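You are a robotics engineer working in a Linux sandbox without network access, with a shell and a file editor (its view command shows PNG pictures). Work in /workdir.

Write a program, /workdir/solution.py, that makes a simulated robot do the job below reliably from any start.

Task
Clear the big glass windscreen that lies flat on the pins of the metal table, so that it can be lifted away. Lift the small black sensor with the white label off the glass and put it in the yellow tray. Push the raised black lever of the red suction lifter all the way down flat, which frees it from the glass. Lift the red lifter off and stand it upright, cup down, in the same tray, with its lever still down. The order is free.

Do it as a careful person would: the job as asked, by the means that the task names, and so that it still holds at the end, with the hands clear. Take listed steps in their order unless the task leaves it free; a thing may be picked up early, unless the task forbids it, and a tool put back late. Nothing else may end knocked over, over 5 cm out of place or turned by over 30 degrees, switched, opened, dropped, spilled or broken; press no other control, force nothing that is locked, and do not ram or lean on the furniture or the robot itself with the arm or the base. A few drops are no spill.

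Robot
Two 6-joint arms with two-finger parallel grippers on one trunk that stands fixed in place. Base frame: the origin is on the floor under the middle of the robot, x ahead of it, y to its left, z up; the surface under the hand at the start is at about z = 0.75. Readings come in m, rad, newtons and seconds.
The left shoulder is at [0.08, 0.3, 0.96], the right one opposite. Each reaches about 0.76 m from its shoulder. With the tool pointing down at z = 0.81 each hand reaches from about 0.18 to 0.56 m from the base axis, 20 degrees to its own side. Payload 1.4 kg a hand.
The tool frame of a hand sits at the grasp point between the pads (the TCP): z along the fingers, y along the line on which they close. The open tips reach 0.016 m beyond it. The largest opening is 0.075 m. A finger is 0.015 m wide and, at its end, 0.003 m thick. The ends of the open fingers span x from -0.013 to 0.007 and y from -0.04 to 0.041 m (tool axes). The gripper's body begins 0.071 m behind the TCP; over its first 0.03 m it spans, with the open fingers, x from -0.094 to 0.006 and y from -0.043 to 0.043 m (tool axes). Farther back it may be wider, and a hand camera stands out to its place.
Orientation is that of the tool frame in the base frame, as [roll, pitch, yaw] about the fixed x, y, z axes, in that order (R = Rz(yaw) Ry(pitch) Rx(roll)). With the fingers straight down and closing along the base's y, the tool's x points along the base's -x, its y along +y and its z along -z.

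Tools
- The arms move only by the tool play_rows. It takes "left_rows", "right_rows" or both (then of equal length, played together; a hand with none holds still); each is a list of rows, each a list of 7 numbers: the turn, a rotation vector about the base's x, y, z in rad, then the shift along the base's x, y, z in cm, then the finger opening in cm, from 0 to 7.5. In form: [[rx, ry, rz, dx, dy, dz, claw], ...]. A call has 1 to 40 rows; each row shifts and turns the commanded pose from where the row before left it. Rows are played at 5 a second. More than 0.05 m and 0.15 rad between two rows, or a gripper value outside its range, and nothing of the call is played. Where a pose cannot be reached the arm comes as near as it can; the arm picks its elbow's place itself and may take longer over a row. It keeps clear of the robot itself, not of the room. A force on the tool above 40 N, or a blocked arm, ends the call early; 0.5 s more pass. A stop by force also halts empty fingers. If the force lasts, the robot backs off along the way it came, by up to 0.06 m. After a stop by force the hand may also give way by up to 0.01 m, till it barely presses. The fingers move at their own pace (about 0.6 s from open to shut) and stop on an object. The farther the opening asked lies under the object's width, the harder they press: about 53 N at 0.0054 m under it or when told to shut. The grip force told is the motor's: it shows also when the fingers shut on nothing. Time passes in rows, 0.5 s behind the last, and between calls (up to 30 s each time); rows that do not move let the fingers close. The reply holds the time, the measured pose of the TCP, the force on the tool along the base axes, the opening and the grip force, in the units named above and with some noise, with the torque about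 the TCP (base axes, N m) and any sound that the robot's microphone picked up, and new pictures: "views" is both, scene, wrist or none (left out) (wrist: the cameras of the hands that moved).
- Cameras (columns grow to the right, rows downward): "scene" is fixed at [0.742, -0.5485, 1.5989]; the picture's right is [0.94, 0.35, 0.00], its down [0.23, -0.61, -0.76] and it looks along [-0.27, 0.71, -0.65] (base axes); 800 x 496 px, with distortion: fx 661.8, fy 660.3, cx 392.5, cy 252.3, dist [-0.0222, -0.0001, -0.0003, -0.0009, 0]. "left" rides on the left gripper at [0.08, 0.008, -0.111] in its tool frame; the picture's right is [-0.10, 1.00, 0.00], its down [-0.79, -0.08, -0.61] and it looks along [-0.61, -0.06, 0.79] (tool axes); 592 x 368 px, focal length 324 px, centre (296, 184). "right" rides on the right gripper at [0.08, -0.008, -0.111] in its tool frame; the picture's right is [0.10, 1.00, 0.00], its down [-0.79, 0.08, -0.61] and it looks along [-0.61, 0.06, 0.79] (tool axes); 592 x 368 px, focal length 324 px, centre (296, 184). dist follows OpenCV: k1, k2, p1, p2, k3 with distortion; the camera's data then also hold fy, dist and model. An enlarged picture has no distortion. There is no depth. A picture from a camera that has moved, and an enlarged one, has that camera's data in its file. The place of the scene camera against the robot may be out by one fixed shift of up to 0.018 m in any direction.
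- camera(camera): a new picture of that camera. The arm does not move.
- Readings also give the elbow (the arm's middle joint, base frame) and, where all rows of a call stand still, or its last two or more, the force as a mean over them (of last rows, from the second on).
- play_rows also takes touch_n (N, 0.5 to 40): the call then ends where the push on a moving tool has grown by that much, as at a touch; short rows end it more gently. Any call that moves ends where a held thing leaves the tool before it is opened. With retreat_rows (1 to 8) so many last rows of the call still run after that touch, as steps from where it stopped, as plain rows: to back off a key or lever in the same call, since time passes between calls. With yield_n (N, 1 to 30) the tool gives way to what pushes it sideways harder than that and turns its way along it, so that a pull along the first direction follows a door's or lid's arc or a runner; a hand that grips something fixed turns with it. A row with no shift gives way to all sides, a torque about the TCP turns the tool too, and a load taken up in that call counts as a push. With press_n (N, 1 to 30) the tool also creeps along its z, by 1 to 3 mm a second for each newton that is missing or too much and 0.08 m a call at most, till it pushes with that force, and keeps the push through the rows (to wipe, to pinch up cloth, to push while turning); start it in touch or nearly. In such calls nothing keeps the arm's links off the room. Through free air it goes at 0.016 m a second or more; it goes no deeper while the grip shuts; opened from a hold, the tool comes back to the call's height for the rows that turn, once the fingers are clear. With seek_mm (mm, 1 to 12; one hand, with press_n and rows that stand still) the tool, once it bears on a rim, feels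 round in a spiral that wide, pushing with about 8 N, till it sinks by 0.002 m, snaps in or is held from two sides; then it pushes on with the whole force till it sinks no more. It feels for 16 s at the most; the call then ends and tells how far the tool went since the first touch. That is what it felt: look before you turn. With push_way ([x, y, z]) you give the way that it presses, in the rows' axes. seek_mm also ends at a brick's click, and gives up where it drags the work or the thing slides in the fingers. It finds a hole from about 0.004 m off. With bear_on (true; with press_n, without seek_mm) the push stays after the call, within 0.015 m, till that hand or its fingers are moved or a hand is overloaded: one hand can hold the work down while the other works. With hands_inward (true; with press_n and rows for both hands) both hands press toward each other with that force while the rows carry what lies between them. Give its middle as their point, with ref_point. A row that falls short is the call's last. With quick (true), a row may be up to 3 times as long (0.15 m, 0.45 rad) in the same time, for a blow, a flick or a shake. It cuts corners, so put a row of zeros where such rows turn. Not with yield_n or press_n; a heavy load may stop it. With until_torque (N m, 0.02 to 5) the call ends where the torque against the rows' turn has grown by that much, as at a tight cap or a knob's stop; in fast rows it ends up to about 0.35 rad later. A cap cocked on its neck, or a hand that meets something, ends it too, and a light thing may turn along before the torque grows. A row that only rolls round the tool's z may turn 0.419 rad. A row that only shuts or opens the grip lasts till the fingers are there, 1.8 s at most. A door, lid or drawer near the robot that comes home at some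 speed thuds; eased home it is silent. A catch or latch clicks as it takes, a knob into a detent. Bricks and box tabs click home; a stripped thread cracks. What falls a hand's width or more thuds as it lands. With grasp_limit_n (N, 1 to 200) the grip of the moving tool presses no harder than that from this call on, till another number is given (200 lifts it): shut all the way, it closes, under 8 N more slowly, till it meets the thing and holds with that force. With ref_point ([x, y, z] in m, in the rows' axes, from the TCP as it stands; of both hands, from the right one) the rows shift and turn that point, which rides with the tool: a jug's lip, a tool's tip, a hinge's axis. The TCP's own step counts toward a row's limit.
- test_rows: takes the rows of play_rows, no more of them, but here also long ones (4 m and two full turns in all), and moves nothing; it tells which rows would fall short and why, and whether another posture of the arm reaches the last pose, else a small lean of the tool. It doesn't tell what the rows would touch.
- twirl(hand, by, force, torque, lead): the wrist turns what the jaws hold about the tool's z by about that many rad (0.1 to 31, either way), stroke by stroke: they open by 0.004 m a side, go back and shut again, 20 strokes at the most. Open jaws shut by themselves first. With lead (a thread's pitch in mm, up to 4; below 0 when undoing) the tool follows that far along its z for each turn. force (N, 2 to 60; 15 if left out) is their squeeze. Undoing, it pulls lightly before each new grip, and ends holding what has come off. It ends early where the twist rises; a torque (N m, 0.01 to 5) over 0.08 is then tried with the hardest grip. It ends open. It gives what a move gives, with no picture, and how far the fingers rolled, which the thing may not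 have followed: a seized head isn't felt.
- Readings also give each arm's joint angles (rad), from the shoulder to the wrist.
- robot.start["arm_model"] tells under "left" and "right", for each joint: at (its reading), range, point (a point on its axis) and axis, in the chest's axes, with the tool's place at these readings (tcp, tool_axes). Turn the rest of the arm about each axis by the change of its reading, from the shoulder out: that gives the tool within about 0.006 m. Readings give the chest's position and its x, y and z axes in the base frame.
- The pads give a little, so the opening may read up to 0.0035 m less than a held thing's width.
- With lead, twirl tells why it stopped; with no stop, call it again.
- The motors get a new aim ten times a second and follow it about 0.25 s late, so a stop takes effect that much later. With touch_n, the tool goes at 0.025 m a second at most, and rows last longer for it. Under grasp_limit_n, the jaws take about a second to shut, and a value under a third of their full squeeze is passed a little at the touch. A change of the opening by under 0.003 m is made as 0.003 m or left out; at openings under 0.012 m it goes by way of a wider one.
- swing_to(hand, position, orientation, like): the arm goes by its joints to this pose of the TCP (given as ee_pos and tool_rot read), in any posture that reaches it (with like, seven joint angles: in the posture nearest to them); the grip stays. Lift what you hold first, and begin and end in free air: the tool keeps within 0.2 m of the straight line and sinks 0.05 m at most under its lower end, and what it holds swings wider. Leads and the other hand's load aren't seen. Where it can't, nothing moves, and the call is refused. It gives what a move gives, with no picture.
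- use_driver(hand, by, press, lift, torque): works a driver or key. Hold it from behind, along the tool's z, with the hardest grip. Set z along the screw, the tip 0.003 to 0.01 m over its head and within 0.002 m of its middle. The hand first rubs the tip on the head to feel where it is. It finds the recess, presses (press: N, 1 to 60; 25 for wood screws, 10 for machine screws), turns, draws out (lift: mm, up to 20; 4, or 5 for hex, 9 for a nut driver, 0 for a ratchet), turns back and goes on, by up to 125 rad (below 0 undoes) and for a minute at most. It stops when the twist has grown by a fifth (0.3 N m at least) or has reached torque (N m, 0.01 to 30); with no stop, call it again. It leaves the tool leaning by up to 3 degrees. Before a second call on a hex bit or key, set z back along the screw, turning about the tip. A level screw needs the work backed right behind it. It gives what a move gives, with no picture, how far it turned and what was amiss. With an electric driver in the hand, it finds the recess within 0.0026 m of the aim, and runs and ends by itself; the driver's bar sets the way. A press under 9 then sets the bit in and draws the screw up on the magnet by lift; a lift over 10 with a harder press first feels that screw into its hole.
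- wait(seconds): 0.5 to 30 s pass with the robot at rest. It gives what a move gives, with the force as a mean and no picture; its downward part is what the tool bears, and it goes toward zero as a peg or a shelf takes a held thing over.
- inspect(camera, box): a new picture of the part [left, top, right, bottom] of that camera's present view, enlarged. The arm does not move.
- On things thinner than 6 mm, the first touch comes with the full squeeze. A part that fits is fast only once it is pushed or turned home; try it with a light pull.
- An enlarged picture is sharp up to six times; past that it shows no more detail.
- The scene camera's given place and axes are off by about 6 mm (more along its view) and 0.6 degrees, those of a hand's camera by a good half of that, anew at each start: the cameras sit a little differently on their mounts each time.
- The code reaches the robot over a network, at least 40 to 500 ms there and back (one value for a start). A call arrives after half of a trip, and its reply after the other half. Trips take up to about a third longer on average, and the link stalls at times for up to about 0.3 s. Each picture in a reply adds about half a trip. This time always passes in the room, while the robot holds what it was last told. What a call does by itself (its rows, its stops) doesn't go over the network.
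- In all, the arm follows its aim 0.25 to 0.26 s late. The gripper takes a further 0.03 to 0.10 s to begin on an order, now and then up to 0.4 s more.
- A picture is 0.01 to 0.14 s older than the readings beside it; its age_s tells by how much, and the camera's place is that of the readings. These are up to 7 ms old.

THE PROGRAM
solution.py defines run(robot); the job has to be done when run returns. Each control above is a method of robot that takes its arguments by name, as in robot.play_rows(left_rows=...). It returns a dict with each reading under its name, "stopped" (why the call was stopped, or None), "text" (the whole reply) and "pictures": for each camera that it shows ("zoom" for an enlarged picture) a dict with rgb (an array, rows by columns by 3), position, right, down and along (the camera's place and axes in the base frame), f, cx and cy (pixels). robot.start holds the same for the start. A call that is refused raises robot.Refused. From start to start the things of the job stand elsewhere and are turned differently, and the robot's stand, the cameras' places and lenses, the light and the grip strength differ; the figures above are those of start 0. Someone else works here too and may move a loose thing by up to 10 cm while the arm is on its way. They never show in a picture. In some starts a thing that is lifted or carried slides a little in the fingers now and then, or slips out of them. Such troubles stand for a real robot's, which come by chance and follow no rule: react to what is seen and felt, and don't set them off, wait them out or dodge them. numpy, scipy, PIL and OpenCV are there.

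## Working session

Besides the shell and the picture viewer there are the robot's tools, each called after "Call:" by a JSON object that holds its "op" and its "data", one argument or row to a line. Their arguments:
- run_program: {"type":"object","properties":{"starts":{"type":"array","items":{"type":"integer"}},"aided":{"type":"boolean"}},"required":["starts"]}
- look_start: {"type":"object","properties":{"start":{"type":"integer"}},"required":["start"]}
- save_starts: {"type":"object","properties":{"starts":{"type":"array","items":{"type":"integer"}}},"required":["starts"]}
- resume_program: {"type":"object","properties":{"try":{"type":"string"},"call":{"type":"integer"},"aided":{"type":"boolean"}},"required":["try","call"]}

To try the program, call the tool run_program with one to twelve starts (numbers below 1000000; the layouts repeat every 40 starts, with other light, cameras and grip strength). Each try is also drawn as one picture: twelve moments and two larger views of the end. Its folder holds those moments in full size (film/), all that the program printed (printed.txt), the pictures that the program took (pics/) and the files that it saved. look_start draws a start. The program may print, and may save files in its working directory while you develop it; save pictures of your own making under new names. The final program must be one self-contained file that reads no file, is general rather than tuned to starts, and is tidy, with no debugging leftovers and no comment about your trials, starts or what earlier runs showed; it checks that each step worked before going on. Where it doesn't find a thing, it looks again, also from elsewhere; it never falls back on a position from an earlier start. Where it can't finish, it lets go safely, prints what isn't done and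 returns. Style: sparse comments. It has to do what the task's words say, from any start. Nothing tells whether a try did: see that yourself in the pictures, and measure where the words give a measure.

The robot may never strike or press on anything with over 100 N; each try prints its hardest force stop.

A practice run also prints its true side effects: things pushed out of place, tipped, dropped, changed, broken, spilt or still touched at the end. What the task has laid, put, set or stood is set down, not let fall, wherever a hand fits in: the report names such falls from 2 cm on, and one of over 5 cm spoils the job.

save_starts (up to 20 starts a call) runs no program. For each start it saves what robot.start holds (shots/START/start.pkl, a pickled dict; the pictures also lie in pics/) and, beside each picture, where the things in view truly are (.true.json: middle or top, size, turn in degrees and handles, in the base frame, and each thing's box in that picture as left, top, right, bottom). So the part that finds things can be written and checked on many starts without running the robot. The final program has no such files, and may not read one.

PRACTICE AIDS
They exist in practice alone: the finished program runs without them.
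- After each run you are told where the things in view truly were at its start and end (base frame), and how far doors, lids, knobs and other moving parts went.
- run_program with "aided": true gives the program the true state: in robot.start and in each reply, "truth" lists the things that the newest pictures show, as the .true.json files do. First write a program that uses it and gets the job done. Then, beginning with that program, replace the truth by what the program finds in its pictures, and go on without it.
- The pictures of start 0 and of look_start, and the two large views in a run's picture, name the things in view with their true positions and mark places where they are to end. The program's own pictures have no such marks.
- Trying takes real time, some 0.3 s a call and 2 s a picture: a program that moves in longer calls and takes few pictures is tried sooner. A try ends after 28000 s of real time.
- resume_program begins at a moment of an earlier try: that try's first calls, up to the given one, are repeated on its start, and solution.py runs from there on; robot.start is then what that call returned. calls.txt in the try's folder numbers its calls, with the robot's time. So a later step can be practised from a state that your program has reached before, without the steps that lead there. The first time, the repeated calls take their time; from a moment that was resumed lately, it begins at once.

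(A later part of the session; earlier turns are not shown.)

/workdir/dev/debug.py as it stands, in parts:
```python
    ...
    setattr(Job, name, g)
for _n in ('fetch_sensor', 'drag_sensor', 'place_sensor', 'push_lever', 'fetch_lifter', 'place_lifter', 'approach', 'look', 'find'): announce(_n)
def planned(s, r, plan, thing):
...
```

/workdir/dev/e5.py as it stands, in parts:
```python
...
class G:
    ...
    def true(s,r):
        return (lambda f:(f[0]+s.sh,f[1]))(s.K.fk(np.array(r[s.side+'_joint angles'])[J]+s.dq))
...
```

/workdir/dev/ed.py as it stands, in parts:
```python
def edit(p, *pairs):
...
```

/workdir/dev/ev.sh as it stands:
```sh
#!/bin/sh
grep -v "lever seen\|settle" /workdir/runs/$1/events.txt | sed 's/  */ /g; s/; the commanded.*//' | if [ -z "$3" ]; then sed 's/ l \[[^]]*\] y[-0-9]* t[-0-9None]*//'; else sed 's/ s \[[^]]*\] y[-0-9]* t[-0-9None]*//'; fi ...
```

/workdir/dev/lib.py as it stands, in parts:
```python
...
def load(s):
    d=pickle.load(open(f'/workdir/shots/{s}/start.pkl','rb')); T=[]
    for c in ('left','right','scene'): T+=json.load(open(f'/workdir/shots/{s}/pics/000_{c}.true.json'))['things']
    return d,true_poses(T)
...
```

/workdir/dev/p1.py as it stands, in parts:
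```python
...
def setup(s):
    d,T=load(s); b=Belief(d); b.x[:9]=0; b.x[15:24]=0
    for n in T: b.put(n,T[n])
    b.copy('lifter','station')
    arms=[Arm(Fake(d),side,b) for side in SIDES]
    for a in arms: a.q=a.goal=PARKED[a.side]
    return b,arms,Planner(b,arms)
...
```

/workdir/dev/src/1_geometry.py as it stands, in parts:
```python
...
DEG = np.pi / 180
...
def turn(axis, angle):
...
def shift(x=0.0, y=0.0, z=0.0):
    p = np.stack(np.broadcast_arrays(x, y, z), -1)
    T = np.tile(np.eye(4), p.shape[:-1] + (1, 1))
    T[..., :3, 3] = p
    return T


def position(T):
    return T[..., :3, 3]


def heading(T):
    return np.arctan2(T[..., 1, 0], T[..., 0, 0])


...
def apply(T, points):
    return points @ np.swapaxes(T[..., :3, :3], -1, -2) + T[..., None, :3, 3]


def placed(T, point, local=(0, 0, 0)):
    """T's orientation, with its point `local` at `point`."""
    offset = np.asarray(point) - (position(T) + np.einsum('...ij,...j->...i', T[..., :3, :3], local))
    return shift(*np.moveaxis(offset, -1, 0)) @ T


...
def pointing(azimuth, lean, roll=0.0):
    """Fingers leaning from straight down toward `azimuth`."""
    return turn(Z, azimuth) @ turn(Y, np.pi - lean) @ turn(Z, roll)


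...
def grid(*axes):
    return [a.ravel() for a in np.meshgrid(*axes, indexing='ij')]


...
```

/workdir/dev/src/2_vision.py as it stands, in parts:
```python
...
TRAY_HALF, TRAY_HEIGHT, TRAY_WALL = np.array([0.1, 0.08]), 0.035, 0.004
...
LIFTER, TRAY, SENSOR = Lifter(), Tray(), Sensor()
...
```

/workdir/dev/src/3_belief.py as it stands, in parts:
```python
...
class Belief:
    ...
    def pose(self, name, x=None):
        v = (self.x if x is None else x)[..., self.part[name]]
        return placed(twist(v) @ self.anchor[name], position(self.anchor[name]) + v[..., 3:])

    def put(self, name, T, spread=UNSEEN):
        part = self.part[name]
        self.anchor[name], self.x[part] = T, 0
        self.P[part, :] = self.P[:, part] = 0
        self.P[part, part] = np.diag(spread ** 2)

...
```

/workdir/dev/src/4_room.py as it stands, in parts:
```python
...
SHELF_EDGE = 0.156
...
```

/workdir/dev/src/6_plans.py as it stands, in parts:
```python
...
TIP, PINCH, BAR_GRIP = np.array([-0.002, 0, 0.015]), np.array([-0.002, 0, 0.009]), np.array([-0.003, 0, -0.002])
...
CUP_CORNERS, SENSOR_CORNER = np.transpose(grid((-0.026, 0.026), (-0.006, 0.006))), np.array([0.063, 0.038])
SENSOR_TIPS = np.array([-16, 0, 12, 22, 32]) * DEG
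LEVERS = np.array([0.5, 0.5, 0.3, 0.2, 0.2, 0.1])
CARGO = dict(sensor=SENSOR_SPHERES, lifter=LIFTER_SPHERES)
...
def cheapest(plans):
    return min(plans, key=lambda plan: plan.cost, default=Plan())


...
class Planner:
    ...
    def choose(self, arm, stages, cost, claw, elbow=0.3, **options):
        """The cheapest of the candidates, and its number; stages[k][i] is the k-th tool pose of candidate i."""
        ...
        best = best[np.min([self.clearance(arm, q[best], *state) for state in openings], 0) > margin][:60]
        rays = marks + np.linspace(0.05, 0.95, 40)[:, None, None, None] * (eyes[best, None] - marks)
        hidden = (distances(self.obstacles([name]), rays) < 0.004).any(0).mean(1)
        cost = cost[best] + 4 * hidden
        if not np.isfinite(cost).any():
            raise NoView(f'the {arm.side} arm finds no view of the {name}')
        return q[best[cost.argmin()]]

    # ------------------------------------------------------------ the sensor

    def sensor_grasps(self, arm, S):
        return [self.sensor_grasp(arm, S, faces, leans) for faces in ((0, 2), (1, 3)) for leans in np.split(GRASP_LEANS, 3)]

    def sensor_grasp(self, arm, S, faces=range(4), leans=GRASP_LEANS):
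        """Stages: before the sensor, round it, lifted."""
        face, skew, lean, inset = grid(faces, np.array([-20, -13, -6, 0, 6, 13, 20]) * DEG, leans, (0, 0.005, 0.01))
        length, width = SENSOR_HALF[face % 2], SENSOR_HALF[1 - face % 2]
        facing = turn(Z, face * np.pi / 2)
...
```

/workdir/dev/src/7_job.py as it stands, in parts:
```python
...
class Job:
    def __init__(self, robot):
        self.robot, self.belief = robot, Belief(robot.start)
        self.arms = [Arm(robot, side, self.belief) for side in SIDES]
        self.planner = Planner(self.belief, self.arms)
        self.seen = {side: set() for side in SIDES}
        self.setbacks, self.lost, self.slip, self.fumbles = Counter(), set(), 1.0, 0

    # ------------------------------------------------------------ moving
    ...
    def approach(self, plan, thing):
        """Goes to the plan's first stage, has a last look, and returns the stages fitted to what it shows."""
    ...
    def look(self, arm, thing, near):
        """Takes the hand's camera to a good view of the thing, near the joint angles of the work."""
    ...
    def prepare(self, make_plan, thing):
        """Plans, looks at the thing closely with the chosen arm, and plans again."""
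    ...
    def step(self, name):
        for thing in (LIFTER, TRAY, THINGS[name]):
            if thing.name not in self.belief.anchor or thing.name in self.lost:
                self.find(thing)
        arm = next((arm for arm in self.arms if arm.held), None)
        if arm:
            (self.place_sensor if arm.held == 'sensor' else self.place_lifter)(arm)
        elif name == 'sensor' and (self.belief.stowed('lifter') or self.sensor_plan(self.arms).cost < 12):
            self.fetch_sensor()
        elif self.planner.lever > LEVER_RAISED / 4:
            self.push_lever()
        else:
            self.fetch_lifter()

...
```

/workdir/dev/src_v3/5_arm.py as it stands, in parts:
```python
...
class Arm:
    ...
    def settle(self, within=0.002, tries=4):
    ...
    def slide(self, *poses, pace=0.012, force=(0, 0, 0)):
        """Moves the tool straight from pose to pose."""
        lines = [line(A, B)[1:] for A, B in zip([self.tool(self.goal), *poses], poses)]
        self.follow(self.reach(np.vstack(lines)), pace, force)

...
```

```bash
cd /workdir && cat dev/p1.py | head -30; python3 - <<'E'
import json,glob,numpy as np
for s in range(40):
    if s==7: continue
    t=json.load(open(glob.glob(f'shots/{s}/pics/*scene.true.json')[0]))['things']
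    tr=[x for x in t if x['name']=='kit tray' and 'centre' in x]
    if not tr: print(s,'none'); continue
    c,y=tr[0]['centre'],np.radians(tr[0]['yaw'])
    ext=abs(np.cos(y))*0.1+abs(np.sin(y))*0.08
    print(s,c[:2],tr[0]['yaw'],'minx %.3f'%(c[0]-ext),end=' | ' if s%3 else '\n')
E
```

```text
exec(open('dev/lib.py').read())
class Fake:
    def __init__(s,d): s.start=d
def setup(s):
    d,T=load(s); b=Belief(d); b.x[:9]=0; b.x[15:24]=0
    for n in T: b.put(n,T[n])
    b.copy('lifter','station')
    arms=[Arm(Fake(d),side,b) for side in SIDES]
    for a in arms: a.q=a.goal=PARKED[a.side]
    return b,arms,Planner(b,arms)
def lean(T): return np.degrees(np.arccos(-T[2,2]))
if __name__=='__main__':
  for s in (map(int,sys.argv[1:]) if sys.argv[1:] else STARTS):
    b,arms,P=setup(s); t0=time.time(); o=f'{s:2d}'
    S=b.pose('sensor')
    for a in arms:
        g=P.sensor_grasp(a,S); o+=f' | {a.side[0]} g {g.cost:4.1f}'+(f' l{lean(g.stages[1]):2.0f}' if g.arm else '    ')
        dr=P.sensor_drag(a,S) if g.cost>3 else Plan(); o+=f' d {dr.cost:4.1f}'+(f' {100*np.linalg.norm(position(dr.stages[1])-position(dr.stages[3])):2.0f}cm' if dr.arm else '     ')
        hold=g.hold if g.arm else placed(pointing(0,45*DEG),[0,0,0.013],PINCH)
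        p=P.sensor_spots(a,hold,np.zeros(4)); o+=f' p {p.cost:4.1f}'+(f' l{lean(p.stages[1]):2.0f}' if p.arm else '    ')
    t1=time.time()
    lv=cheapest([P.lever_push(a) for a in arms]); o+=f' | lever {lv.cost:4.1f}'
    P.lever=0
    gs=[g for a in arms for g in P.bar_grasps(a)]
    ps=[P.lifter_spots(g.arm,g.hold) for g in gs]
    k=np.argmin([g.cost+p.cost for g,p in zip(gs,ps)])
    o+=f' bar n{len(gs)} {gs[k].arm.side[0]} {gs[k].cost:4.1f} l{lean(gs[k].stages[1]):2.0f} p {ps[k].cost:4.1f}'+(f' l{lean(ps[k].stages[1]):2.0f}' if ps[k].arm else '    ')
    print(o,'%.0f+%.0fs'%(t1-t0,time.time()-t1),flush=True)
0 [0.369, 0.077] -63.0 minx 0.252
1 [0.427, 0.05] 15.0 minx 0.310 | 2 [0.306, 0.012] -8.0 minx 0.196 | 3 none
4 [0.395, -0.04] -51.0 minx 0.270 | 5 [0.429, 0.039] 49.0 minx 0.303 | 6 [0.296, 0.306] 21.0 minx 0.174
8 [0.393, 0.033] 79.0 minx 0.295 | 9 [0.347, -0.077] -76.0 minx 0.245
10 [0.349, -0.053] -87.0 minx 0.264 | 11 [0.364, 0.184] 158.0 minx 0.241 | 12 [0.439, -0.052] 59.0 minx 0.319
13 [0.403, 0.262] -7.0 minx 0.294 | 14 [0.387, 0.025] 39.0 minx 0.259 | 15 [0.473, 0.181] -43.0 minx 0.345
16 [0.411, 0.037] -2.0 minx 0.308 | 17 [0.217, -0.251] 152.0 minx 0.091 | 18 [0.364, -0.087] -93.0 minx 0.279
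19 [0.32, -0.093] -112.0 minx 0.208 | 20 [0.298, -0.07] -109.0 minx 0.190 | 21 [0.391, -0.076] 140.0 minx 0.263
22 [0.408, -0.145] 167.0 minx 0.293 | 23 [0.333, -0.101] -4.0 minx 0.228 | 24 [0.267, -0.19] -145.0 minx 0.139
25 [0.444, 0.148] 170.0 minx 0.332 | 26 [0.336, 0.139] 160.0 minx 0.215 | 27 [0.355, 0.179] -115.0 minx 0.240
28 [0.463, 0.106] -130.0 minx 0.337 | 29 [0.333, 0.074] -82.0 minx 0.240 | 30 [0.336, -0.026] 41.0 minx 0.208
31 [0.286, -0.042] -90.0 minx 0.206 | 32 [0.44, 0.043] -98.0 minx 0.347 | 33 [0.338, 0.077] -5.0 minx 0.231
34 [0.366, 0.103] -9.0 minx 0.255 | 35 [0.532, 0.124] -117.0 minx 0.415 | 36 [0.3, 0.102] 78.0 minx 0.201
37 [0.323, 0.126] 168.0 minx 0.209 | 38 [0.305, -0.118] -5.0 minx 0.198 | 39 [0.339, 0.136] 99.0 minx 0.244
```

```bash
cd /workdir && python3 - <<'E'
exec(open('dev/ed.py').read())
edit('6_plans.py',
("""    # ------------------------------------------------------------ the sensor
""","""    # ------------------------------------------------------------ the tray

    def tray_overhung(self):
        return apply(self.belief.pose('tray'), TRAY.marks)[:, X].min() < SHELF_EDGE - 0.03

    def tray_pull(self, arm):
        \"\"\"A fingertip on the inside of the far wall. Stages: over the tray, in it, drawn out, back from the wall, over it.\"\"\"
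        tray = self.belief.pose('tray')
        quarter = round(-heading(tray) / (np.pi / 2))
        wall = tray @ turn(Z, quarter * np.pi / 2) @ shift(x=TRAY_HALF[quarter % 2] - TRAY_WALL - 0.003, z=0.018)
        swerve, lean, roll = grid(np.arange(-30, 31, 10) * DEG, np.arange(10, 41, 5) * DEG, (-np.pi / 2, np.pi / 2))
        points = [(-0.02, 0.05), (-0.02, 0), (TRAY_PULL, 0), (TRAY_PULL - 0.015, 0), (TRAY_PULL - 0.015, 0.05)]
        stages = [wall @ placed(pointing(swerve, lean, roll), (x, 0, z), TIP) for x, z in points]
        return self.choose(arm, stages, np.abs(swerve) + np.abs(lean - 20 * DEG), 0, ignore=['tray'])[0]

    # ------------------------------------------------------------ the sensor
"""),
("SENSOR_TIPS = np.array([-16, 0, 12, 22, 32]) * DEG\n","SENSOR_TIPS, TRAY_PULL = np.array([-16, 0, 12, 22, 32]) * DEG, 0.03\n"))
edit('7_job.py',
("""    # ------------------------------------------------------------ the sensor
""","""    # ------------------------------------------------------------ the tray

    def pull_tray(self):
        \"\"\"Draws a tray that lies far under the robot's shelf out by a little, once.\"\"\"
        plan = self.prepare(lambda arms: cheapest(map(self.planner.tray_pull, arms)), TRAY)
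        arm, (_, inside, drawn, *away) = plan.arm, self.approach(plan, TRAY)
        self.pulled = True
        arm.slide(inside, pace=0.008)
        arm.settle()
        arm.slide(drawn, pace=0.005)
        arm.slide(*away)
        way = position(drawn) - position(inside)
        self.belief.put('tray', shift(*way * TRAY_PULL / np.linalg.norm(way)) @ self.belief.pose('tray'))
        self.look(arm, TRAY, arm.goal)

    # ------------------------------------------------------------ the sensor
"""),
("        self.setbacks, self.lost, self.slip, self.fumbles = Counter(), set(), 1.0, 0\n",
 "        self.setbacks, self.lost = Counter(), set()\n        self.slip, self.fumbles, self.pulled = 1.0, 0, False\n"),
("""        elif name == 'sensor' and (self.belief""","""        elif not self.pulled and not self.setbacks[name] // 3 and self.planner.tray_overhung():
            self.pull_tray()
        elif name == 'sensor' and (self.belief"""))
edit('../debug.py',("'approach', 'look', 'find')","'approach', 'look', 'find', 'pull_tray')"))
E
cat dev/ed.py; dev/build.sh; OMP_NUM_THREADS=1 python3 - <<'E'
__name__='x'
exec(open('/workdir/dev/p1.py').read())
for s in (17,24):
    b,arms,P=setup(s); print(P.tray_overhung())
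    for a in arms:
        p=P.tray_pull(a); print(s,a.side,p.cost,p.arm and (lean(p.stages[1]),position(p.stages).round(3)))
E
```

```text
def edit(p, *pairs):
    p='/workdir/dev/src/'+p; s=open(p).read()
    for a,b in pairs:
        if isinstance(a,tuple):
            i=s.index(a[0]); j=s.index(a[1],i) if a[1] else len(s); s=s[:i]+b+s[j:]
        else:
            assert s.count(a)==1,(p,a,s.count(a)); s=s.replace(a,b)
    open(p,'w').write(s)
1723 solution.py
True
17 left 1.7280033706920934 (np.float64(35.00000000000002), array([[ 0.3, -0.3,  0.8],
       [ 0.3, -0.3,  0.8],
       [ 0.3, -0.3,  0.8],
       [ 0.3, -0.3,  0.8],
       [ 0.3, -0.3,  0.8]]))
17 right 0.0 (np.float64(20.00000000000001), array([[ 0.3, -0.3,  0.8],
       [ 0.3, -0.3,  0.8],
       [ 0.3, -0.3,  0.8],
       [ 0.3, -0.3,  0.8],
       [ 0.3, -0.3,  0.8]]))
False
24 left 1.0844467686250399 (np.float64(40.000000000000014), array([[ 0.3, -0.1,  0.8],
       [ 0.3, -0.1,  0.8],
       [ 0.4, -0.1,  0.8],
       [ 0.3, -0.1,  0.8],
       [ 0.3, -0.1,  0.8]]))
24 right 0.0 (np.float64(20.00000000000001), array([[ 0.3, -0.2,  0.8],
       [ 0.3, -0.2,  0.8],
       [ 0.4, -0.1,  0.8],
       [ 0.4, -0.1,  0.8],
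       [ 0.4, -0.1,  0.8]]))
```

Call:
{"op": "run_program", "data": {
  "starts": [17,8,12,15,22,23,24,25,26,28],
  "aided": true
}}

```text
start 17: the program ran to its end; ended at 305 s after 126 calls; force stops 0; side effects: none; picture: runs/030_start17/film.png
truly, at the start (base frame, m): rain sensor middle [0.461, -0.607, 0.983], turned 92.0 degrees; kit tray top [0.217, -0.251, 0.754], turned 152.0 degrees; red lifter lever middle [0.538, -0.388, 1.014], turned to 51.9 degrees (shut 0.0, open 52.0); suction lifter middle [0.548, -0.399, 1.005], turned -135.0 degrees; near stop roller middle [0.25, -0.519, 0.901], turned to 0.0 degrees (shut 0.0, open 360.0); far stop roller middle [-0.011, -0.781, 0.901], turned to 0.0 degrees (shut 0.0, open 360.0); kit tray middle [0.217, -0.251, 0.767], turned 152.0 degrees
truly, at the end (base frame, m): rain sensor middle [0.285, -0.329, 0.765], turned 127.0 degrees; kit tray top [0.246, -0.271, 0.754], turned 151.0 degrees; red lifter lever middle [0.236, -0.231, 0.791], turned to -0.0 degrees (shut 0.0, open 52.0); suction lifter middle [0.228, -0.257, 0.802], turned 162.0 degrees; near stop roller middle [0.25, -0.519, 0.901], turned to 0.0 degrees (shut 0.0, open 360.0); far stop roller middle [-0.011, -0.781, 0.901], turned to 0.0 degrees (shut 0.0, open 360.0); black-edged windscreen middle [0.519, -0.934, 0.937], turned 135.0 degrees
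truly, parts that move: red lifter lever turns from 0 (shut) to 52 (open) degrees: 51.9 at the start, 0 to 51.9 on the way, -0 at the end; near stop roller turns from 0 (shut) to 360 (open) degrees: 0 at the start, 0 to 0 on the way, 0 at the end; far stop roller turns from 0 (shut) to 360 (open) degrees: 0 at the start, 0 to 0 on the way, 0 at the end; glass feeler slides from 0 (shut) to 25 (open) mm: 10.8 at the start, 10.8 to 10.8 on the way, 10.8 at the end
Done.
calls 126 time 304.0 cpu 36

start 8: the program ran to its end; ended at 504 s after 194 calls; force stops 0; side effects: none; picture: runs/030_start8/film.png
truly, at the start (base frame, m): rain sensor middle [0.637, -0.07, 0.981], turned 150.0 degrees; red lifter lever middle [0.654, 0.106, 1.014], turned to 51.9 degrees (shut 0.0, open 52.0); suction lifter middle [0.67, 0.106, 1.005], turned -90.0 degrees; near stop roller middle [0.544, -0.19, 0.901], turned to 0.0 degrees (shut 0.0, open 360.0); kit tray middle [0.393, 0.033, 0.767], turned 79.0 degrees; far stop roller middle [0.544, -0.56, 0.901], turned to 0.0 degrees (shut 0.0, open 360.0); glass feeler middle [0.79, 0.42, 0.88], slid to 0.0108 (shut 0.0, open 0.025)
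truly, at the end (base frame, m): kit tray top [0.396, 0.034, 0.754], turned 77.0 degrees; red lifter lever middle [0.39, 0.053, 0.791], turned to -0.0 degrees (shut 0.0, open 52.0); suction lifter middle [0.417, 0.052, 0.802], turned -92.0 degrees; far stop roller middle [0.544, -0.56, 0.901], turned to 0.0 degrees (shut 0.0, open 360.0)
truly, parts that move: red lifter lever turns from 0 (shut) to 52 (open) degrees: 51.9 at the start, -0 to 51.9 on the way, -0 at the end; near stop roller turns from 0 (shut) to 360 (open) degrees: 0 at the start, 0 to 0 on the way, 0 at the end; far stop roller turns from 0 (shut) to 360 (open) degrees: 0 at the start, 0 to 0 on the way, 0 at the end; glass feeler slides from 0 (shut) to 25 (open) mm: 10.8 at the start, 10.8 to 10.8 on the way, 10.8 at the end
Setback: the sensor has moved, or what the hand holds.
Setback: a finger met something on its way round the sensor.
Setback: a finger met something on its way round the sensor.
Setback: a finger met something on its way round the sensor.
Setback: a finger met something on its way round the sensor.
Done.
calls 194 time 503.7 cpu 71

start 12: the program ran to its end; ended at 307 s after 137 calls; force stops 0; side effects: none; picture: runs/030_start12/film.png
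truly, at the start (base frame, m): rain sensor middle [0.698, -0.09, 0.982], turned 139.0 degrees; kit tray top [0.439, -0.052, 0.754], turned 59.0 degrees; red lifter lever middle [0.654, 0.106, 1.014], turned to 51.9 degrees (shut 0.0, open 52.0); suction lifter middle [0.67, 0.106, 1.005], turned -90.0 degrees; near stop roller middle [0.544, -0.19, 0.901], turned to 0.0 degrees (shut 0.0, open 360.0); kit tray middle [0.439, -0.052, 0.767], turned 59.0 degrees; far stop roller middle [0.544, -0.56, 0.901], turned to 0.0 degrees (shut 0.0, open 360.0); glass feeler middle [0.79, 0.42, 0.88], slid to 0.0108 (shut 0.0, open 0.025)
truly, at the end (base frame, m): rain sensor middle [0.434, -0.111, 0.765], turned -123.0 degrees; kit tray top [0.44, -0.053, 0.754], turned 58.0 degrees; red lifter lever middle [0.427, -0.004, 0.791], turned to -0.0 degrees (shut 0.0, open 52.0); suction lifter middle [0.448, -0.02, 0.802], turned -128.0 degrees; far stop roller middle [0.544, -0.56, 0.901], turned to 0.0 degrees (shut 0.0, open 360.0)
truly, parts that move: red lifter lever turns from 0 (shut) to 52 (open) degrees: 51.9 at the start, -0 to 51.9 on the way, -0 at the end; near stop roller turns from 0 (shut) to 360 (open) degrees: 0 at the start, 0 to 0 on the way, 0 at the end; far stop roller turns from 0 (shut) to 360 (open) degrees: 0 at the start, 0 to 0 on the way, 0 at the end; glass feeler slides from 0 (shut) to 25 (open) mm: 10.8 at the start, 10.8 to 10.8 on the way, 10.8 at the end
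Done.
calls 137 time 307.3 cpu 47

start 15: the program ran to its end; ended at 413 s after 153 calls; force stops 0; side effects: none; picture: runs/030_start15/film.png
truly, at the start (base frame, m): rain sensor middle [0.72, -0.096, 0.985], turned 116.0 degrees; kit tray top [0.473, 0.181, 0.754], turned -43.0 degrees; red lifter lever middle [0.654, 0.156, 1.014], turned to 51.9 degrees (shut 0.0, open 52.0); suction lifter middle [0.67, 0.156, 1.005], turned -90.0 degrees; kit tray middle [0.473, 0.181, 0.767], turned -43.0 degrees; near stop roller middle [0.544, -0.14, 0.901], turned to 0.0 degrees (shut 0.0, open 360.0); far stop roller middle [0.544, -0.51, 0.901], turned to 0.0 degrees (shut 0.0, open 360.0); glass feeler middle [0.79, 0.47, 0.88], slid to 0.0108 (shut 0.0, open 0.025)
truly, at the end (base frame, m): rain sensor middle [0.496, 0.119, 0.765], turned 111.0 degrees; kit tray top [0.475, 0.183, 0.754], turned -44.0 degrees; red lifter lever middle [0.448, 0.187, 0.791], turned to -0.0 degrees (shut 0.0, open 52.0); suction lifter middle [0.467, 0.206, 0.802], turned -45.0 degrees
truly, parts that move: red lifter lever turns from 0 (shut) to 52 (open) degrees: 51.9 at the start, -0 to 51.9 on the way, -0 at the end; near stop roller turns from 0 (shut) to 360 (open) degrees: 0 at the start, 0 to 0 on the way, 0 at the end; far stop roller turns from 0 (shut) to 360 (open) degrees: 0 at the start, 0 to 0 on the way, 0 at the end; glass feeler slides from 0 (shut) to 25 (open) mm: 10.8 at the start, 10.8 to 10.8 on the way, 10.8 at the end
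Done.
calls 153 time 412.0 cpu 57

start 22: the program ran to its end; ended at 246 s after 120 calls; force stops 0; side effects: none; picture: runs/030_start22/film.png
truly, at the start (base frame, m): rain sensor middle [0.622, -0.155, 0.983], turned -171.0 degrees; kit tray top [0.408, -0.145, 0.754], turned 167.0 degrees; red lifter lever middle [0.654, 0.056, 1.014], turned to 51.9 degrees (shut 0.0, open 52.0); suction lifter middle [0.67, 0.056, 1.005], turned -90.0 degrees; near stop roller middle [0.544, -0.24, 0.901], turned to 0.0 degrees (shut 0.0, open 360.0); kit tray middle [0.408, -0.145, 0.767], turned 167.0 degrees; far stop roller middle [0.544, -0.61, 0.901], turned to 0.0 degrees (shut 0.0, open 360.0)
truly, at the end (base frame, m): rain sensor middle [0.354, -0.107, 0.765], turned 168.0 degrees; kit tray top [0.409, -0.147, 0.754], turned 167.0 degrees; red lifter lever middle [0.419, -0.146, 0.791], turned to -0.0 degrees (shut 0.0, open 52.0); suction lifter middle [0.437, -0.166, 0.802], turned -136.0 degrees; far stop roller middle [0.544, -0.61, 0.901], turned to 0.0 degrees (shut 0.0, open 360.0)
truly, parts that move: red lifter lever turns from 0 (shut) to 52 (open) degrees: 51.9 at the start, -0 to 51.9 on the way, -0 at the end; near stop roller turns from 0 (shut) to 360 (open) degrees: 0 at the start, 0 to 0 on the way, 0 at the end; far stop roller turns from 0 (shut) to 360 (open) degrees: 0 at the start, 0 to 0 on the way, 0 at the end; glass feeler slides from 0 (shut) to 25 (open) mm: 10.8 at the start, 10.8 to 10.8 on the way, 10.8 at the end
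Done.
calls 120 time 246.0 cpu 16

start 23: the program ran to its end; ended at 349 s after 145 calls; force stops 0; side effects: none; picture: runs/030_start23/film.png
truly, at the start (base frame, m): rain sensor middle [0.695, -0.133, 0.984], turned -78.0 degrees; kit tray top [0.333, -0.101, 0.754], turned -4.0 degrees; red lifter lever middle [0.604, 0.106, 1.014], turned to 51.9 degrees (shut 0.0, open 52.0); suction lifter middle [0.62, 0.106, 1.005], turned -90.0 degrees; near stop roller middle [0.494, -0.19, 0.901], turned to 0.0 degrees (shut 0.0, open 360.0); kit tray middle [0.333, -0.101, 0.767], turned -4.0 degrees; far stop roller middle [0.494, -0.56, 0.901], turned to 0.0 degrees (shut 0.0, open 360.0)
truly, at the end (base frame, m): rain sensor middle [0.27, -0.112, 0.765], turned 20.0 degrees; kit tray top [0.334, -0.102, 0.754], turned -5.0 degrees; red lifter lever middle [0.338, -0.1, 0.791], turned to -0.0 degrees (shut 0.0, open 52.0); suction lifter middle [0.365, -0.102, 0.802], turned -95.0 degrees; far stop roller middle [0.494, -0.56, 0.901], turned to 0.0 degrees (shut 0.0, open 360.0)
truly, parts that move: red lifter lever turns from 0 (shut) to 52 (open) degrees: 51.9 at the start, -0 to 51.9 on the way, -0 at the end; near stop roller turns from 0 (shut) to 360 (open) degrees: 0 at the start, 0 to 0 on the way, 0 at the end; far stop roller turns from 0 (shut) to 360 (open) degrees: 0 at the start, 0 to 0 on the way, 0 at the end; glass feeler slides from 0 (shut) to 25 (open) mm: 10.8 at the start, 10.8 to 10.8 on the way, 10.8 at the end
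Done.
calls 145 time 348.9 cpu 50

start 24: the program ran to its end; ended at 288 s after 131 calls; force stops 0; side effects: none; picture: runs/030_start24/film.png
truly, at the start (base frame, m): rain sensor middle [0.471, -0.527, 0.979], turned 112.0 degrees; kit tray top [0.267, -0.19, 0.754], turned -145.0 degrees; red lifter lever middle [0.538, -0.388, 1.014], turned to 51.9 degrees (shut 0.0, open 52.0); suction lifter middle [0.548, -0.399, 1.005], turned -135.0 degrees; near stop roller middle [0.25, -0.519, 0.901], turned to 0.0 degrees (shut 0.0, open 360.0); far stop roller middle [-0.011, -0.781, 0.901], turned to 0.0 degrees (shut 0.0, open 360.0); kit tray middle [0.267, -0.19, 0.767], turned -145.0 degrees
truly, at the end (base frame, m): rain sensor middle [0.325, -0.121, 0.765], turned -121.0 degrees; red lifter lever middle [0.257, -0.171, 0.791], turned to -0.0 degrees (shut 0.0, open 52.0); suction lifter middle [0.273, -0.192, 0.802], turned -144.0 degrees; near stop roller middle [0.25, -0.519, 0.901], turned to 0.0 degrees (shut 0.0, open 360.0); far stop roller middle [-0.011, -0.781, 0.901], turned to 0.0 degrees (shut 0.0, open 360.0); black-edged windscreen middle [0.519, -0.934, 0.937], turned 135.0 degrees
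truly, parts that move: red lifter lever turns from 0 (shut) to 52 (open) degrees: 51.9 at the start, -0 to 51.9 on the way, -0 at the end; near stop roller turns from 0 (shut) to 360 (open) degrees: 0 at the start, 0 to 0 on the way, 0 at the end; far stop roller turns from 0 (shut) to 360 (open) degrees: 0 at the start, 0 to 0 on the way, 0 at the end; glass feeler slides from 0 (shut) to 25 (open) mm: 10.8 at the start, 10.8 to 10.8 on the way, 10.8 at the end
Done.
calls 131 time 287.5 cpu 21

start 25: the program ran to its end; ended at 268 s after 121 calls; force stops 0; side effects: none; picture: runs/030_start25/film.png
truly, at the start (base frame, m): rain sensor middle [0.628, -0.148, 0.985], turned -12.0 degrees; kit tray top [0.444, 0.148, 0.754], turned 170.0 degrees; red lifter lever middle [0.654, 0.106, 1.014], turned to 51.9 degrees (shut 0.0, open 52.0); suction lifter middle [0.67, 0.106, 1.005], turned -90.0 degrees; near stop roller middle [0.544, -0.19, 0.901], turned to 0.0 degrees (shut 0.0, open 360.0); kit tray middle [0.444, 0.148, 0.767], turned 170.0 degrees; far stop roller middle [0.544, -0.56, 0.901], turned to 0.0 degrees (shut 0.0, open 360.0); glass feeler middle [0.79, 0.42, 0.88], slid to 0.0108 (shut 0.0, open 0.025)
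truly, at the end (base frame, m): rain sensor middle [0.388, 0.139, 0.765], turned -5.0 degrees; kit tray top [0.447, 0.149, 0.754], turned 170.0 degrees; red lifter lever middle [0.46, 0.142, 0.791], turned to -0.0 degrees (shut 0.0, open 52.0); suction lifter middle [0.484, 0.153, 0.802], turned -67.0 degrees; far stop roller middle [0.544, -0.56, 0.901], turned to 0.0 degrees (shut 0.0, open 360.0)
truly, parts that move: red lifter lever turns from 0 (shut) to 52 (open) degrees: 51.9 at the start, -0 to 51.9 on the way, -0 at the end; near stop roller turns from 0 (shut) to 360 (open) degrees: 0 at the start, 0 to 0 on the way, 0 at the end; far stop roller turns from 0 (shut) to 360 (open) degrees: 0 at the start, 0 to 0 on the way, 0 at the end; glass feeler slides from 0 (shut) to 25 (open) mm: 10.8 at the start, 10.8 to 10.8 on the way, 10.8 at the end
Done.
calls 121 time 268.1 cpu 20

start 26: the program ran to its end; ended at 329 s after 131 calls; force stops 0; side effects: none; picture: runs/030_start26/film.png
truly, at the start (base frame, m): rain sensor middle [0.712, -0.084, 0.982], turned 7.0 degrees; kit tray top [0.336, 0.139, 0.754], turned 160.0 degrees; red lifter lever middle [0.604, 0.106, 1.014], turned to 51.9 degrees (shut 0.0, open 52.0); suction lifter middle [0.62, 0.106, 1.005], turned -90.0 degrees; near stop roller middle [0.494, -0.19, 0.901], turned to 0.0 degrees (shut 0.0, open 360.0); kit tray middle [0.336, 0.139, 0.767], turned 160.0 degrees
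truly, at the end (base frame, m): rain sensor middle [0.406, 0.16, 0.765], turned 3.0 degrees; kit tray top [0.343, 0.143, 0.754], turned 160.0 degrees; red lifter lever middle [0.293, 0.145, 0.791], turned to -0.0 degrees (shut 0.0, open 52.0); suction lifter middle [0.319, 0.152, 0.802], turned -76.0 degrees
truly, parts that move: red lifter lever turns from 0 (shut) to 52 (open) degrees: 51.9 at the start, 0 to 51.9 on the way, -0 at the end; near stop roller turns from 0 (shut) to 360 (open) degrees: 0 at the start, 0 to 0 on the way, 0 at the end; glass feeler slides from 0 (shut) to 25 (open) mm: 10.8 at the start, 10.8 to 10.8 on the way, 10.8 at the end
Done.
calls 131 time 328.2 cpu 49

start 28: the program ran to its end; ended at 348 s after 140 calls; force stops 0; side effects: none; picture: runs/030_start28/film.png
truly, at the start (base frame, m): rain sensor middle [0.676, -0.063, 0.983], turned -114.0 degrees; kit tray top [0.463, 0.106, 0.754], turned -130.0 degrees; red lifter lever middle [0.654, 0.156, 1.014], turned to 51.9 degrees (shut 0.0, open 52.0); suction lifter middle [0.67, 0.156, 1.005], turned -90.0 degrees; near stop roller middle [0.544, -0.14, 0.901], turned to 0.0 degrees (shut 0.0, open 360.0); kit tray middle [0.463, 0.106, 0.767], turned -130.0 degrees; far stop roller middle [0.544, -0.51, 0.901], turned to 0.0 degrees (shut 0.0, open 360.0); glass feeler middle [0.79, 0.47, 0.88], slid to 0.0108 (shut 0.0, open 0.025)
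truly, at the end (base frame, m): rain sensor middle [0.404, 0.08, 0.765], turned 20.0 degrees; kit tray top [0.464, 0.107, 0.754], turned -130.0 degrees; red lifter lever middle [0.468, 0.105, 0.791], turned to -0.0 degrees (shut 0.0, open 52.0); suction lifter middle [0.49, 0.121, 0.802], turned -55.0 degrees
truly, parts that move: red lifter lever turns from 0 (shut) to 52 (open) degrees: 51.9 at the start, -0 to 51.9 on the way, -0 at the end; near stop roller turns from 0 (shut) to 360 (open) degrees: 0 at the start, 0 to 0 on the way, 0 at the end; far stop roller turns from 0 (shut) to 360 (open) degrees: 0 at the start, 0 to 0 on the way, 0 at the end; glass feeler slides from 0 (shut) to 25 (open) mm: 10.8 at the start, 10.8 to 10.8 on the way, 10.8 at the end
Setback: the sensor has moved, or what the hand holds.
Done.
calls 140 time 347.9 cpu 30
```

```bash
cd /workdir && dev/ev.sh 030_start8 0-135 | grep -v "sight \(tray\|lifter\)" | cut -c1-140 | head -120
```

```text
 0 0.0 sight sensor scene ok NEW 0.85/1.0 0.47/1.0 0.50/1.0 0.84/1.0 d [nan nan nan] range 0.99 err [-22 14 0 0]
 4 18.2 FIND tray
 6 27.1 travel left miss [ 1 1 -1] lean 14 q [-0.67 0.37 1.55 1.46 0.08 0.3 ] s [637 -70 981] y150 t4
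 10 46.2 travel right miss [-1 -1 -2] lean 8 q [ 0.71 0.27 1.61 1.38 -0.09 0.95] s [637 -70 981] y150 t4
 11 46.2 FETCH_SENSOR
 11 46.2 LOOK lifter
 14 68.0 travel left miss [ 0 -1 -2] lean 63 q [-0.34 0.23 1.23 0.57 -0.13 1.44] s [637 -70 981] y150 t4
 15 68.0 sight sensor hand ok 1.00/1.0 d [-1.8 1.5 3.9] range 0.44 err [-6 -8 0 0]
 15 68.0 LOOK tray
 16 75.5 travel left miss [-4 1 -3] lean 10 q [-0.66 0.56 1.33 1.04 -0.02 -0.05] s [637 -70 981] y150 t4
 17 75.5 LOOK sensor
 18 82.8 travel left miss [1 1 2] lean 52 q [-0.5 0.64 0.6 0.94 0.04 -1.47] s [637 -70 981] y150 t4
 19 82.8 sight sensor hand ok -1.36/1.0 -0.01/1.0 0.99/1.0 -0.33/1.0 d [ 2.8 10.2 4.2] range 0.27 err [ 3 -2 0 0]
 19 82.8 APPROACH cost 3.2 lean 66
 20 93.7 travel left miss [0 1 0] lean 66 q [-0.58 0.74 0.79 0.39 -0.02 -0.01] s [668 -16 978] y151 t4
 21 93.7 sight sensor hand MISS -1.31/1.0 -2.40/1.0 -2.84/1.0 -0.44/1.0 d [0. 0. 0.] range 0.16 err [-28 -56 3 -1]
 22 93.7 sight sensor scene ok NEW -1.57/1.0 -0.03/1.0 0.86/1.0 0.85/1.0 d [62.4 5.7 -4.3] range 0.99 err [ 4 -2 0 0]
 22 93.7 SETBACK in approach the sensor has moved, or what the hand holds
 22 93.7 SETBACK in fetch_sensor the sensor has moved, or what the hand holds
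 22 93.7 FETCH_SENSOR
 22 93.7 LOOK sensor
 23 109.2 travel left miss [ 1 -1 2] lean 71 q [-0.34 0.8 0.56 0.53 0.51 -1.04] s [668 -16 978] y151 t4
 24 109.2 sight sensor hand ok 1.01/1.0 d [ 0.8 0.2 -0.5] range 0.23 err [ 3 -1 0 0]
 24 109.2 APPROACH cost 3.8 lean 62
 25 116.7 travel left miss [ 0 -3 -2] lean 61 q [-0.5 0.84 0.58 0.61 -0.04 -0.03] s [668 -16 978] y151 t4
 26 116.7 sight sensor hand ok -0.74/1.0 0.74/1.0 -0.10/1.0 -0.47/1.0 d [-4.2 1.2 4.7] range 0.17 err [ 7 -4 0 0]
 27 120.7 slide [-1 -1 0] [ 650 -10 1023] s [668 -16 978] y151 t4 51.9
 28 123.2 slide [ 2 -1 17] [ 669 -17 1001] s [668 -16 978] y151 t4 51.9
 29 125.4 slide [ 0 -2 -9] [ 650 -10 1014] s [668 -16 978] y151 t4 51.9
 29 125.4 SETBACK in fetch_sensor a finger met something on its way round the sensor
 29 125.4 FETCH_SENSOR
 29 125.4 LOOK sensor
 30 136.5 travel left miss [ 2 0 -7] lean 73 q [-0.48 0.75 0.66 0.4 0.07 -1.32] s [668 -16 978] y151 t4
 31 136.5 sight sensor hand ok 1.03/1.0 d [ 3.7 3.9 -0.3] range 0.23 err [ 5 -3 0 0]
 31 136.5 APPROACH cost 3.8 lean 62
 32 142.9 travel left miss [ 0 -1 1] lean 62 q [-0.49 0.83 0.57 0.6 -0.02 -0.03] s [668 -16 978] y151 t4
 33 142.9 sight sensor hand ok -0.68/1.0 0.76/1.0 -0.44/1.0 -0.11/1.0 d [-3.2 1.6 2.4] range 0.17 err [ 5 -4 0 0]
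 34 147.1 slide [ 0 -1 1] [ 650 -10 1023] s [668 -16 978] y151 t4 51.9
 35 149.6 slide [ 2 -2 15] [667 -18 998] s [668 -16 978] y151 t4 51.9
 36 151.7 slide [ 1 -1 -8] [ 650 -10 1015] s [668 -16 978] y151 t4 51.9
 36 151.7 SETBACK in fetch_sensor a finger met something on its way round the sensor
 36 151.7 FETCH_SENSOR
 36 151.7 LOOK sensor
 37 161.2 travel left miss [ 0 -1 1] lean 63 q [-0.57 0.78 0.59 0.63 -0.06 1.29] s [668 -16 978] y151 t4
 38 161.2 sight sensor hand ok 1.03/1.0 d [-3.6 1.8 -0.8] range 0.21 err [ 6 -3 0 0]
 38 161.2 APPROACH cost 3.7 lean 62
 39 167.4 travel left miss [-1 -2 3] lean 62 q [-0.5 0.83 0.57 0.61 -0.02 -0.03] s [668 -16 978] y151 t4
 40 167.4 sight sensor hand ok -0.53/1.0 0.75/1.0 0.18/1.0 -0.22/1.0 d [3.7 1.2 2.1] range 0.17 err [ 7 -2 -1 0]
 41 171.1 slide [ 1 -2 3] [ 652 -9 1025] s [668 -16 978] y151 t4 51.9
 45 178.2 slide [ 0 0 14] [667 -15 997] s [668 -16 978] y151 t4 51.9
 46 180.3 slide [ 0 -1 -6] [ 651 -8 1016] s [668 -16 978] y151 t4 51.9
 46 180.3 SETBACK in fetch_sensor a finger met something on its way round the sensor
 46 180.3 FETCH_SENSOR
 46 180.3 LOOK sensor
 47 190.9 travel left miss [2 0 3] lean 68 q [-0.51 0.78 0.42 0.7 -0.05 1.02] s [668 -16 978] y151 t4
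 48 190.9 sight sensor hand ok 1.04/1.0 d [-2.2 -1.3 -0.7] range 0.25 err [ 7 -3 -1 0]
 48 190.9 APPROACH cost 3.7 lean 62
 49 197.4 travel left miss [2 0 2] lean 62 q [-0.49 0.85 0.54 0.62 -0.03 -0.04] s [668 -16 978] y151 t4
 50 197.4 sight sensor hand ok -0.93/1.0 0.80/1.0 -0.20/1.0 -0.18/1.0 d [0.8 2.4 1.8] range 0.17 err [ 8 -3 -1 0]
 51 201.1 slide [ 3 -1 1] [ 655 -8 1023] s [668 -16 978] y151 t4 51.9
 56 209.7 slide [ 1 -1 14] [669 -16 997] s [668 -16 978] y151 t4 51.9
 57 211.8 slide [-2 -3 -3] [ 650 -10 1019] s [668 -16 978] y151 t4 51.9
 57 211.8 SETBACK in fetch_sensor a finger met something on its way round the sensor
 57 211.8 PUSH_LEVER
 57 211.8 LOOK lifter
 58 220.0 travel left miss [ 0 -1 -6] lean 57 q [-0.41 0.53 0.81 0.79 -0.27 -1.55] s [668 -16 978] y151 t4
 59 220.0 APPROACH cost 0.0 lean 53
 60 222.6 grip 0 0.0 s [668 -16 978] y151 t4
 61 224.6 travel left miss [ 0 -1 -2] lean 52 q [-0.36 0.53 0.87 0.82 -0.28 -1.52] s [668 -16 978] y151 t4
 63 226.5 slide [ 0 -2 -3] [ 629 98 1071] s [668 -16 978] y151 t4 51.9
 66 232.3 slide [-1 -3 14] [ 627 94 1061] s [668 -16 978] y151 t4 50.0
 67 234.4 slide [-8 -3 -1] [ 613 93 1041] s [668 -16 978] y151 t4 30.3
 68 236.8 ['heard: click']
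 68 236.8 slide [-11 0 -20] [ 603 94 1013] s [668 -16 978] y151 t4 -0.0
 69 239.0 slide [-4 0 -9] [ 604 93 1011] s [668 -16 978] y151 t4 -0.0
 70 241.2 slide [2 1 4] [ 607 91 1009] s [668 -16 978] y151 t4 -0.0
 71 243.4 slide [0 0 0] [ 581 93 1057] s [668 -16 978] y151 t4 -0.0
 71 243.4 FETCH_LIFTER
 71 243.4 LOOK lifter
 73 257.4 travel left miss [ 2 0 -1] lean 73 q [-0.39 0.36 1.34 0.11 0.04 1.66] s [668 -16 978] y151 t4
 74 257.4 sight sensor hand ok 1.05/1.0 d [-3.3 4.1 1.2] range 0.32 err [ 5 -3 -2 0]
 74 257.4 APPROACH cost 1.6 lean 71
 75 260.1 grip 0.048 0.048 s [668 -16 978] y151 t4
 76 263.9 travel left miss [1 0 0] lean 71 q [-0.48 0.44 1.34 0.08 -0.29 1.36] s [668 -16 978] y151 t4
 78 265.9 slide [ 2 -2 -3] [ 627 114 1057] s [668 -16 978] y151 t4 -0.0
 81 272.0 slide [-1 2 3] [ 671 112 1046] s [668 -16 978] y151 t4 -0.0
 83 275.2 grip 0 0.0208 s [668 -16 978] y151 t4
 87 279.3 slide [ -1 2 -14] [ 672 111 1045] HELD[-1 3 3] s [668 -16 978] y151 t4 -0.0
 91 283.4 slide [ 0 3 -12] [ 672 112 1061] HELD[-1 3 4] s [668 -16 978] y151 t4 -0.0
 95 287.4 slide [ 1 2 -10] [ 673 111 1078] HELD[0 2 4] s [668 -16 978] y151 t4 -0.0
 98 290.6 PLACE_LIFTER
 98 290.6 APPROACH cost 1.0 lean 62
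109 301.9 travel left miss [ 0 -1 0] lean 62 q [-0.91 0.3 2.12 -0.32 -0.55 1.22] HELD[-4 -3 4] s [668 -16 978] y151 t4 tray[ 25 -18]
110 301.9 hold [0.1 0.6 0.1] [-2.3 1.8 -0.3]
110 301.9 sight sensor hand MISS -2.22/1.0 d [0. 0. 0.] range 0.37 err [ 5 -2 -2 0]
111 301.9 LOOK tray
111 301.9 SETBACK in look the left arm finds no view of the tray
114 306.6 travel left miss [ 0 -1 1] lean 62 q [-0.91 0.31 2.12 -0.34 -0.56 1.23] HELD[-6 -2 5] s [668 -16 978] y151 t4 tray[ 24 -20]
117 309.8 slide [ 0 -1 1] [420 51 900] HELD[-6 -2 5] s [668 -16 978] y151 t4 tray[ 24 -20] -0.0
117 309.8 spot [26 -7 12] yaw -80 tilt 8 tray err [ 0 -4 0 -1]
123 315.9 slide [0 0 1] [420 51 857] HELD[-6 -1 4] s [668 -16 978] y151 t4 tray[ 23 -20] -0.0
127 320.0 slide [ 1 -2 6] [421 50 846] HELD[-7 0 3] s [668 -16 978] y151 t4 tray[ 21 -21] -0.0
132 326.5 grip 0.048 0.0478 s [668 -16 978] y151 t4 tray[ 22 -16]
133 329.3 slide [ 0 0 -1] [381 62 864] s [668 -16 978] y151 t4 tray[ 22 -16] -0.0
133 329.3 LOOK lifter
134 332.5 travel left miss [-1 0 -2] lean 65 q [-1.1 0.43 2.28 -0.6 -0.69 1.56] s [668 -16 978] y151 t4 tray[ 22 -16]
135 332.5 FETCH_SENSOR
135 332.5 LOOK lifter
```

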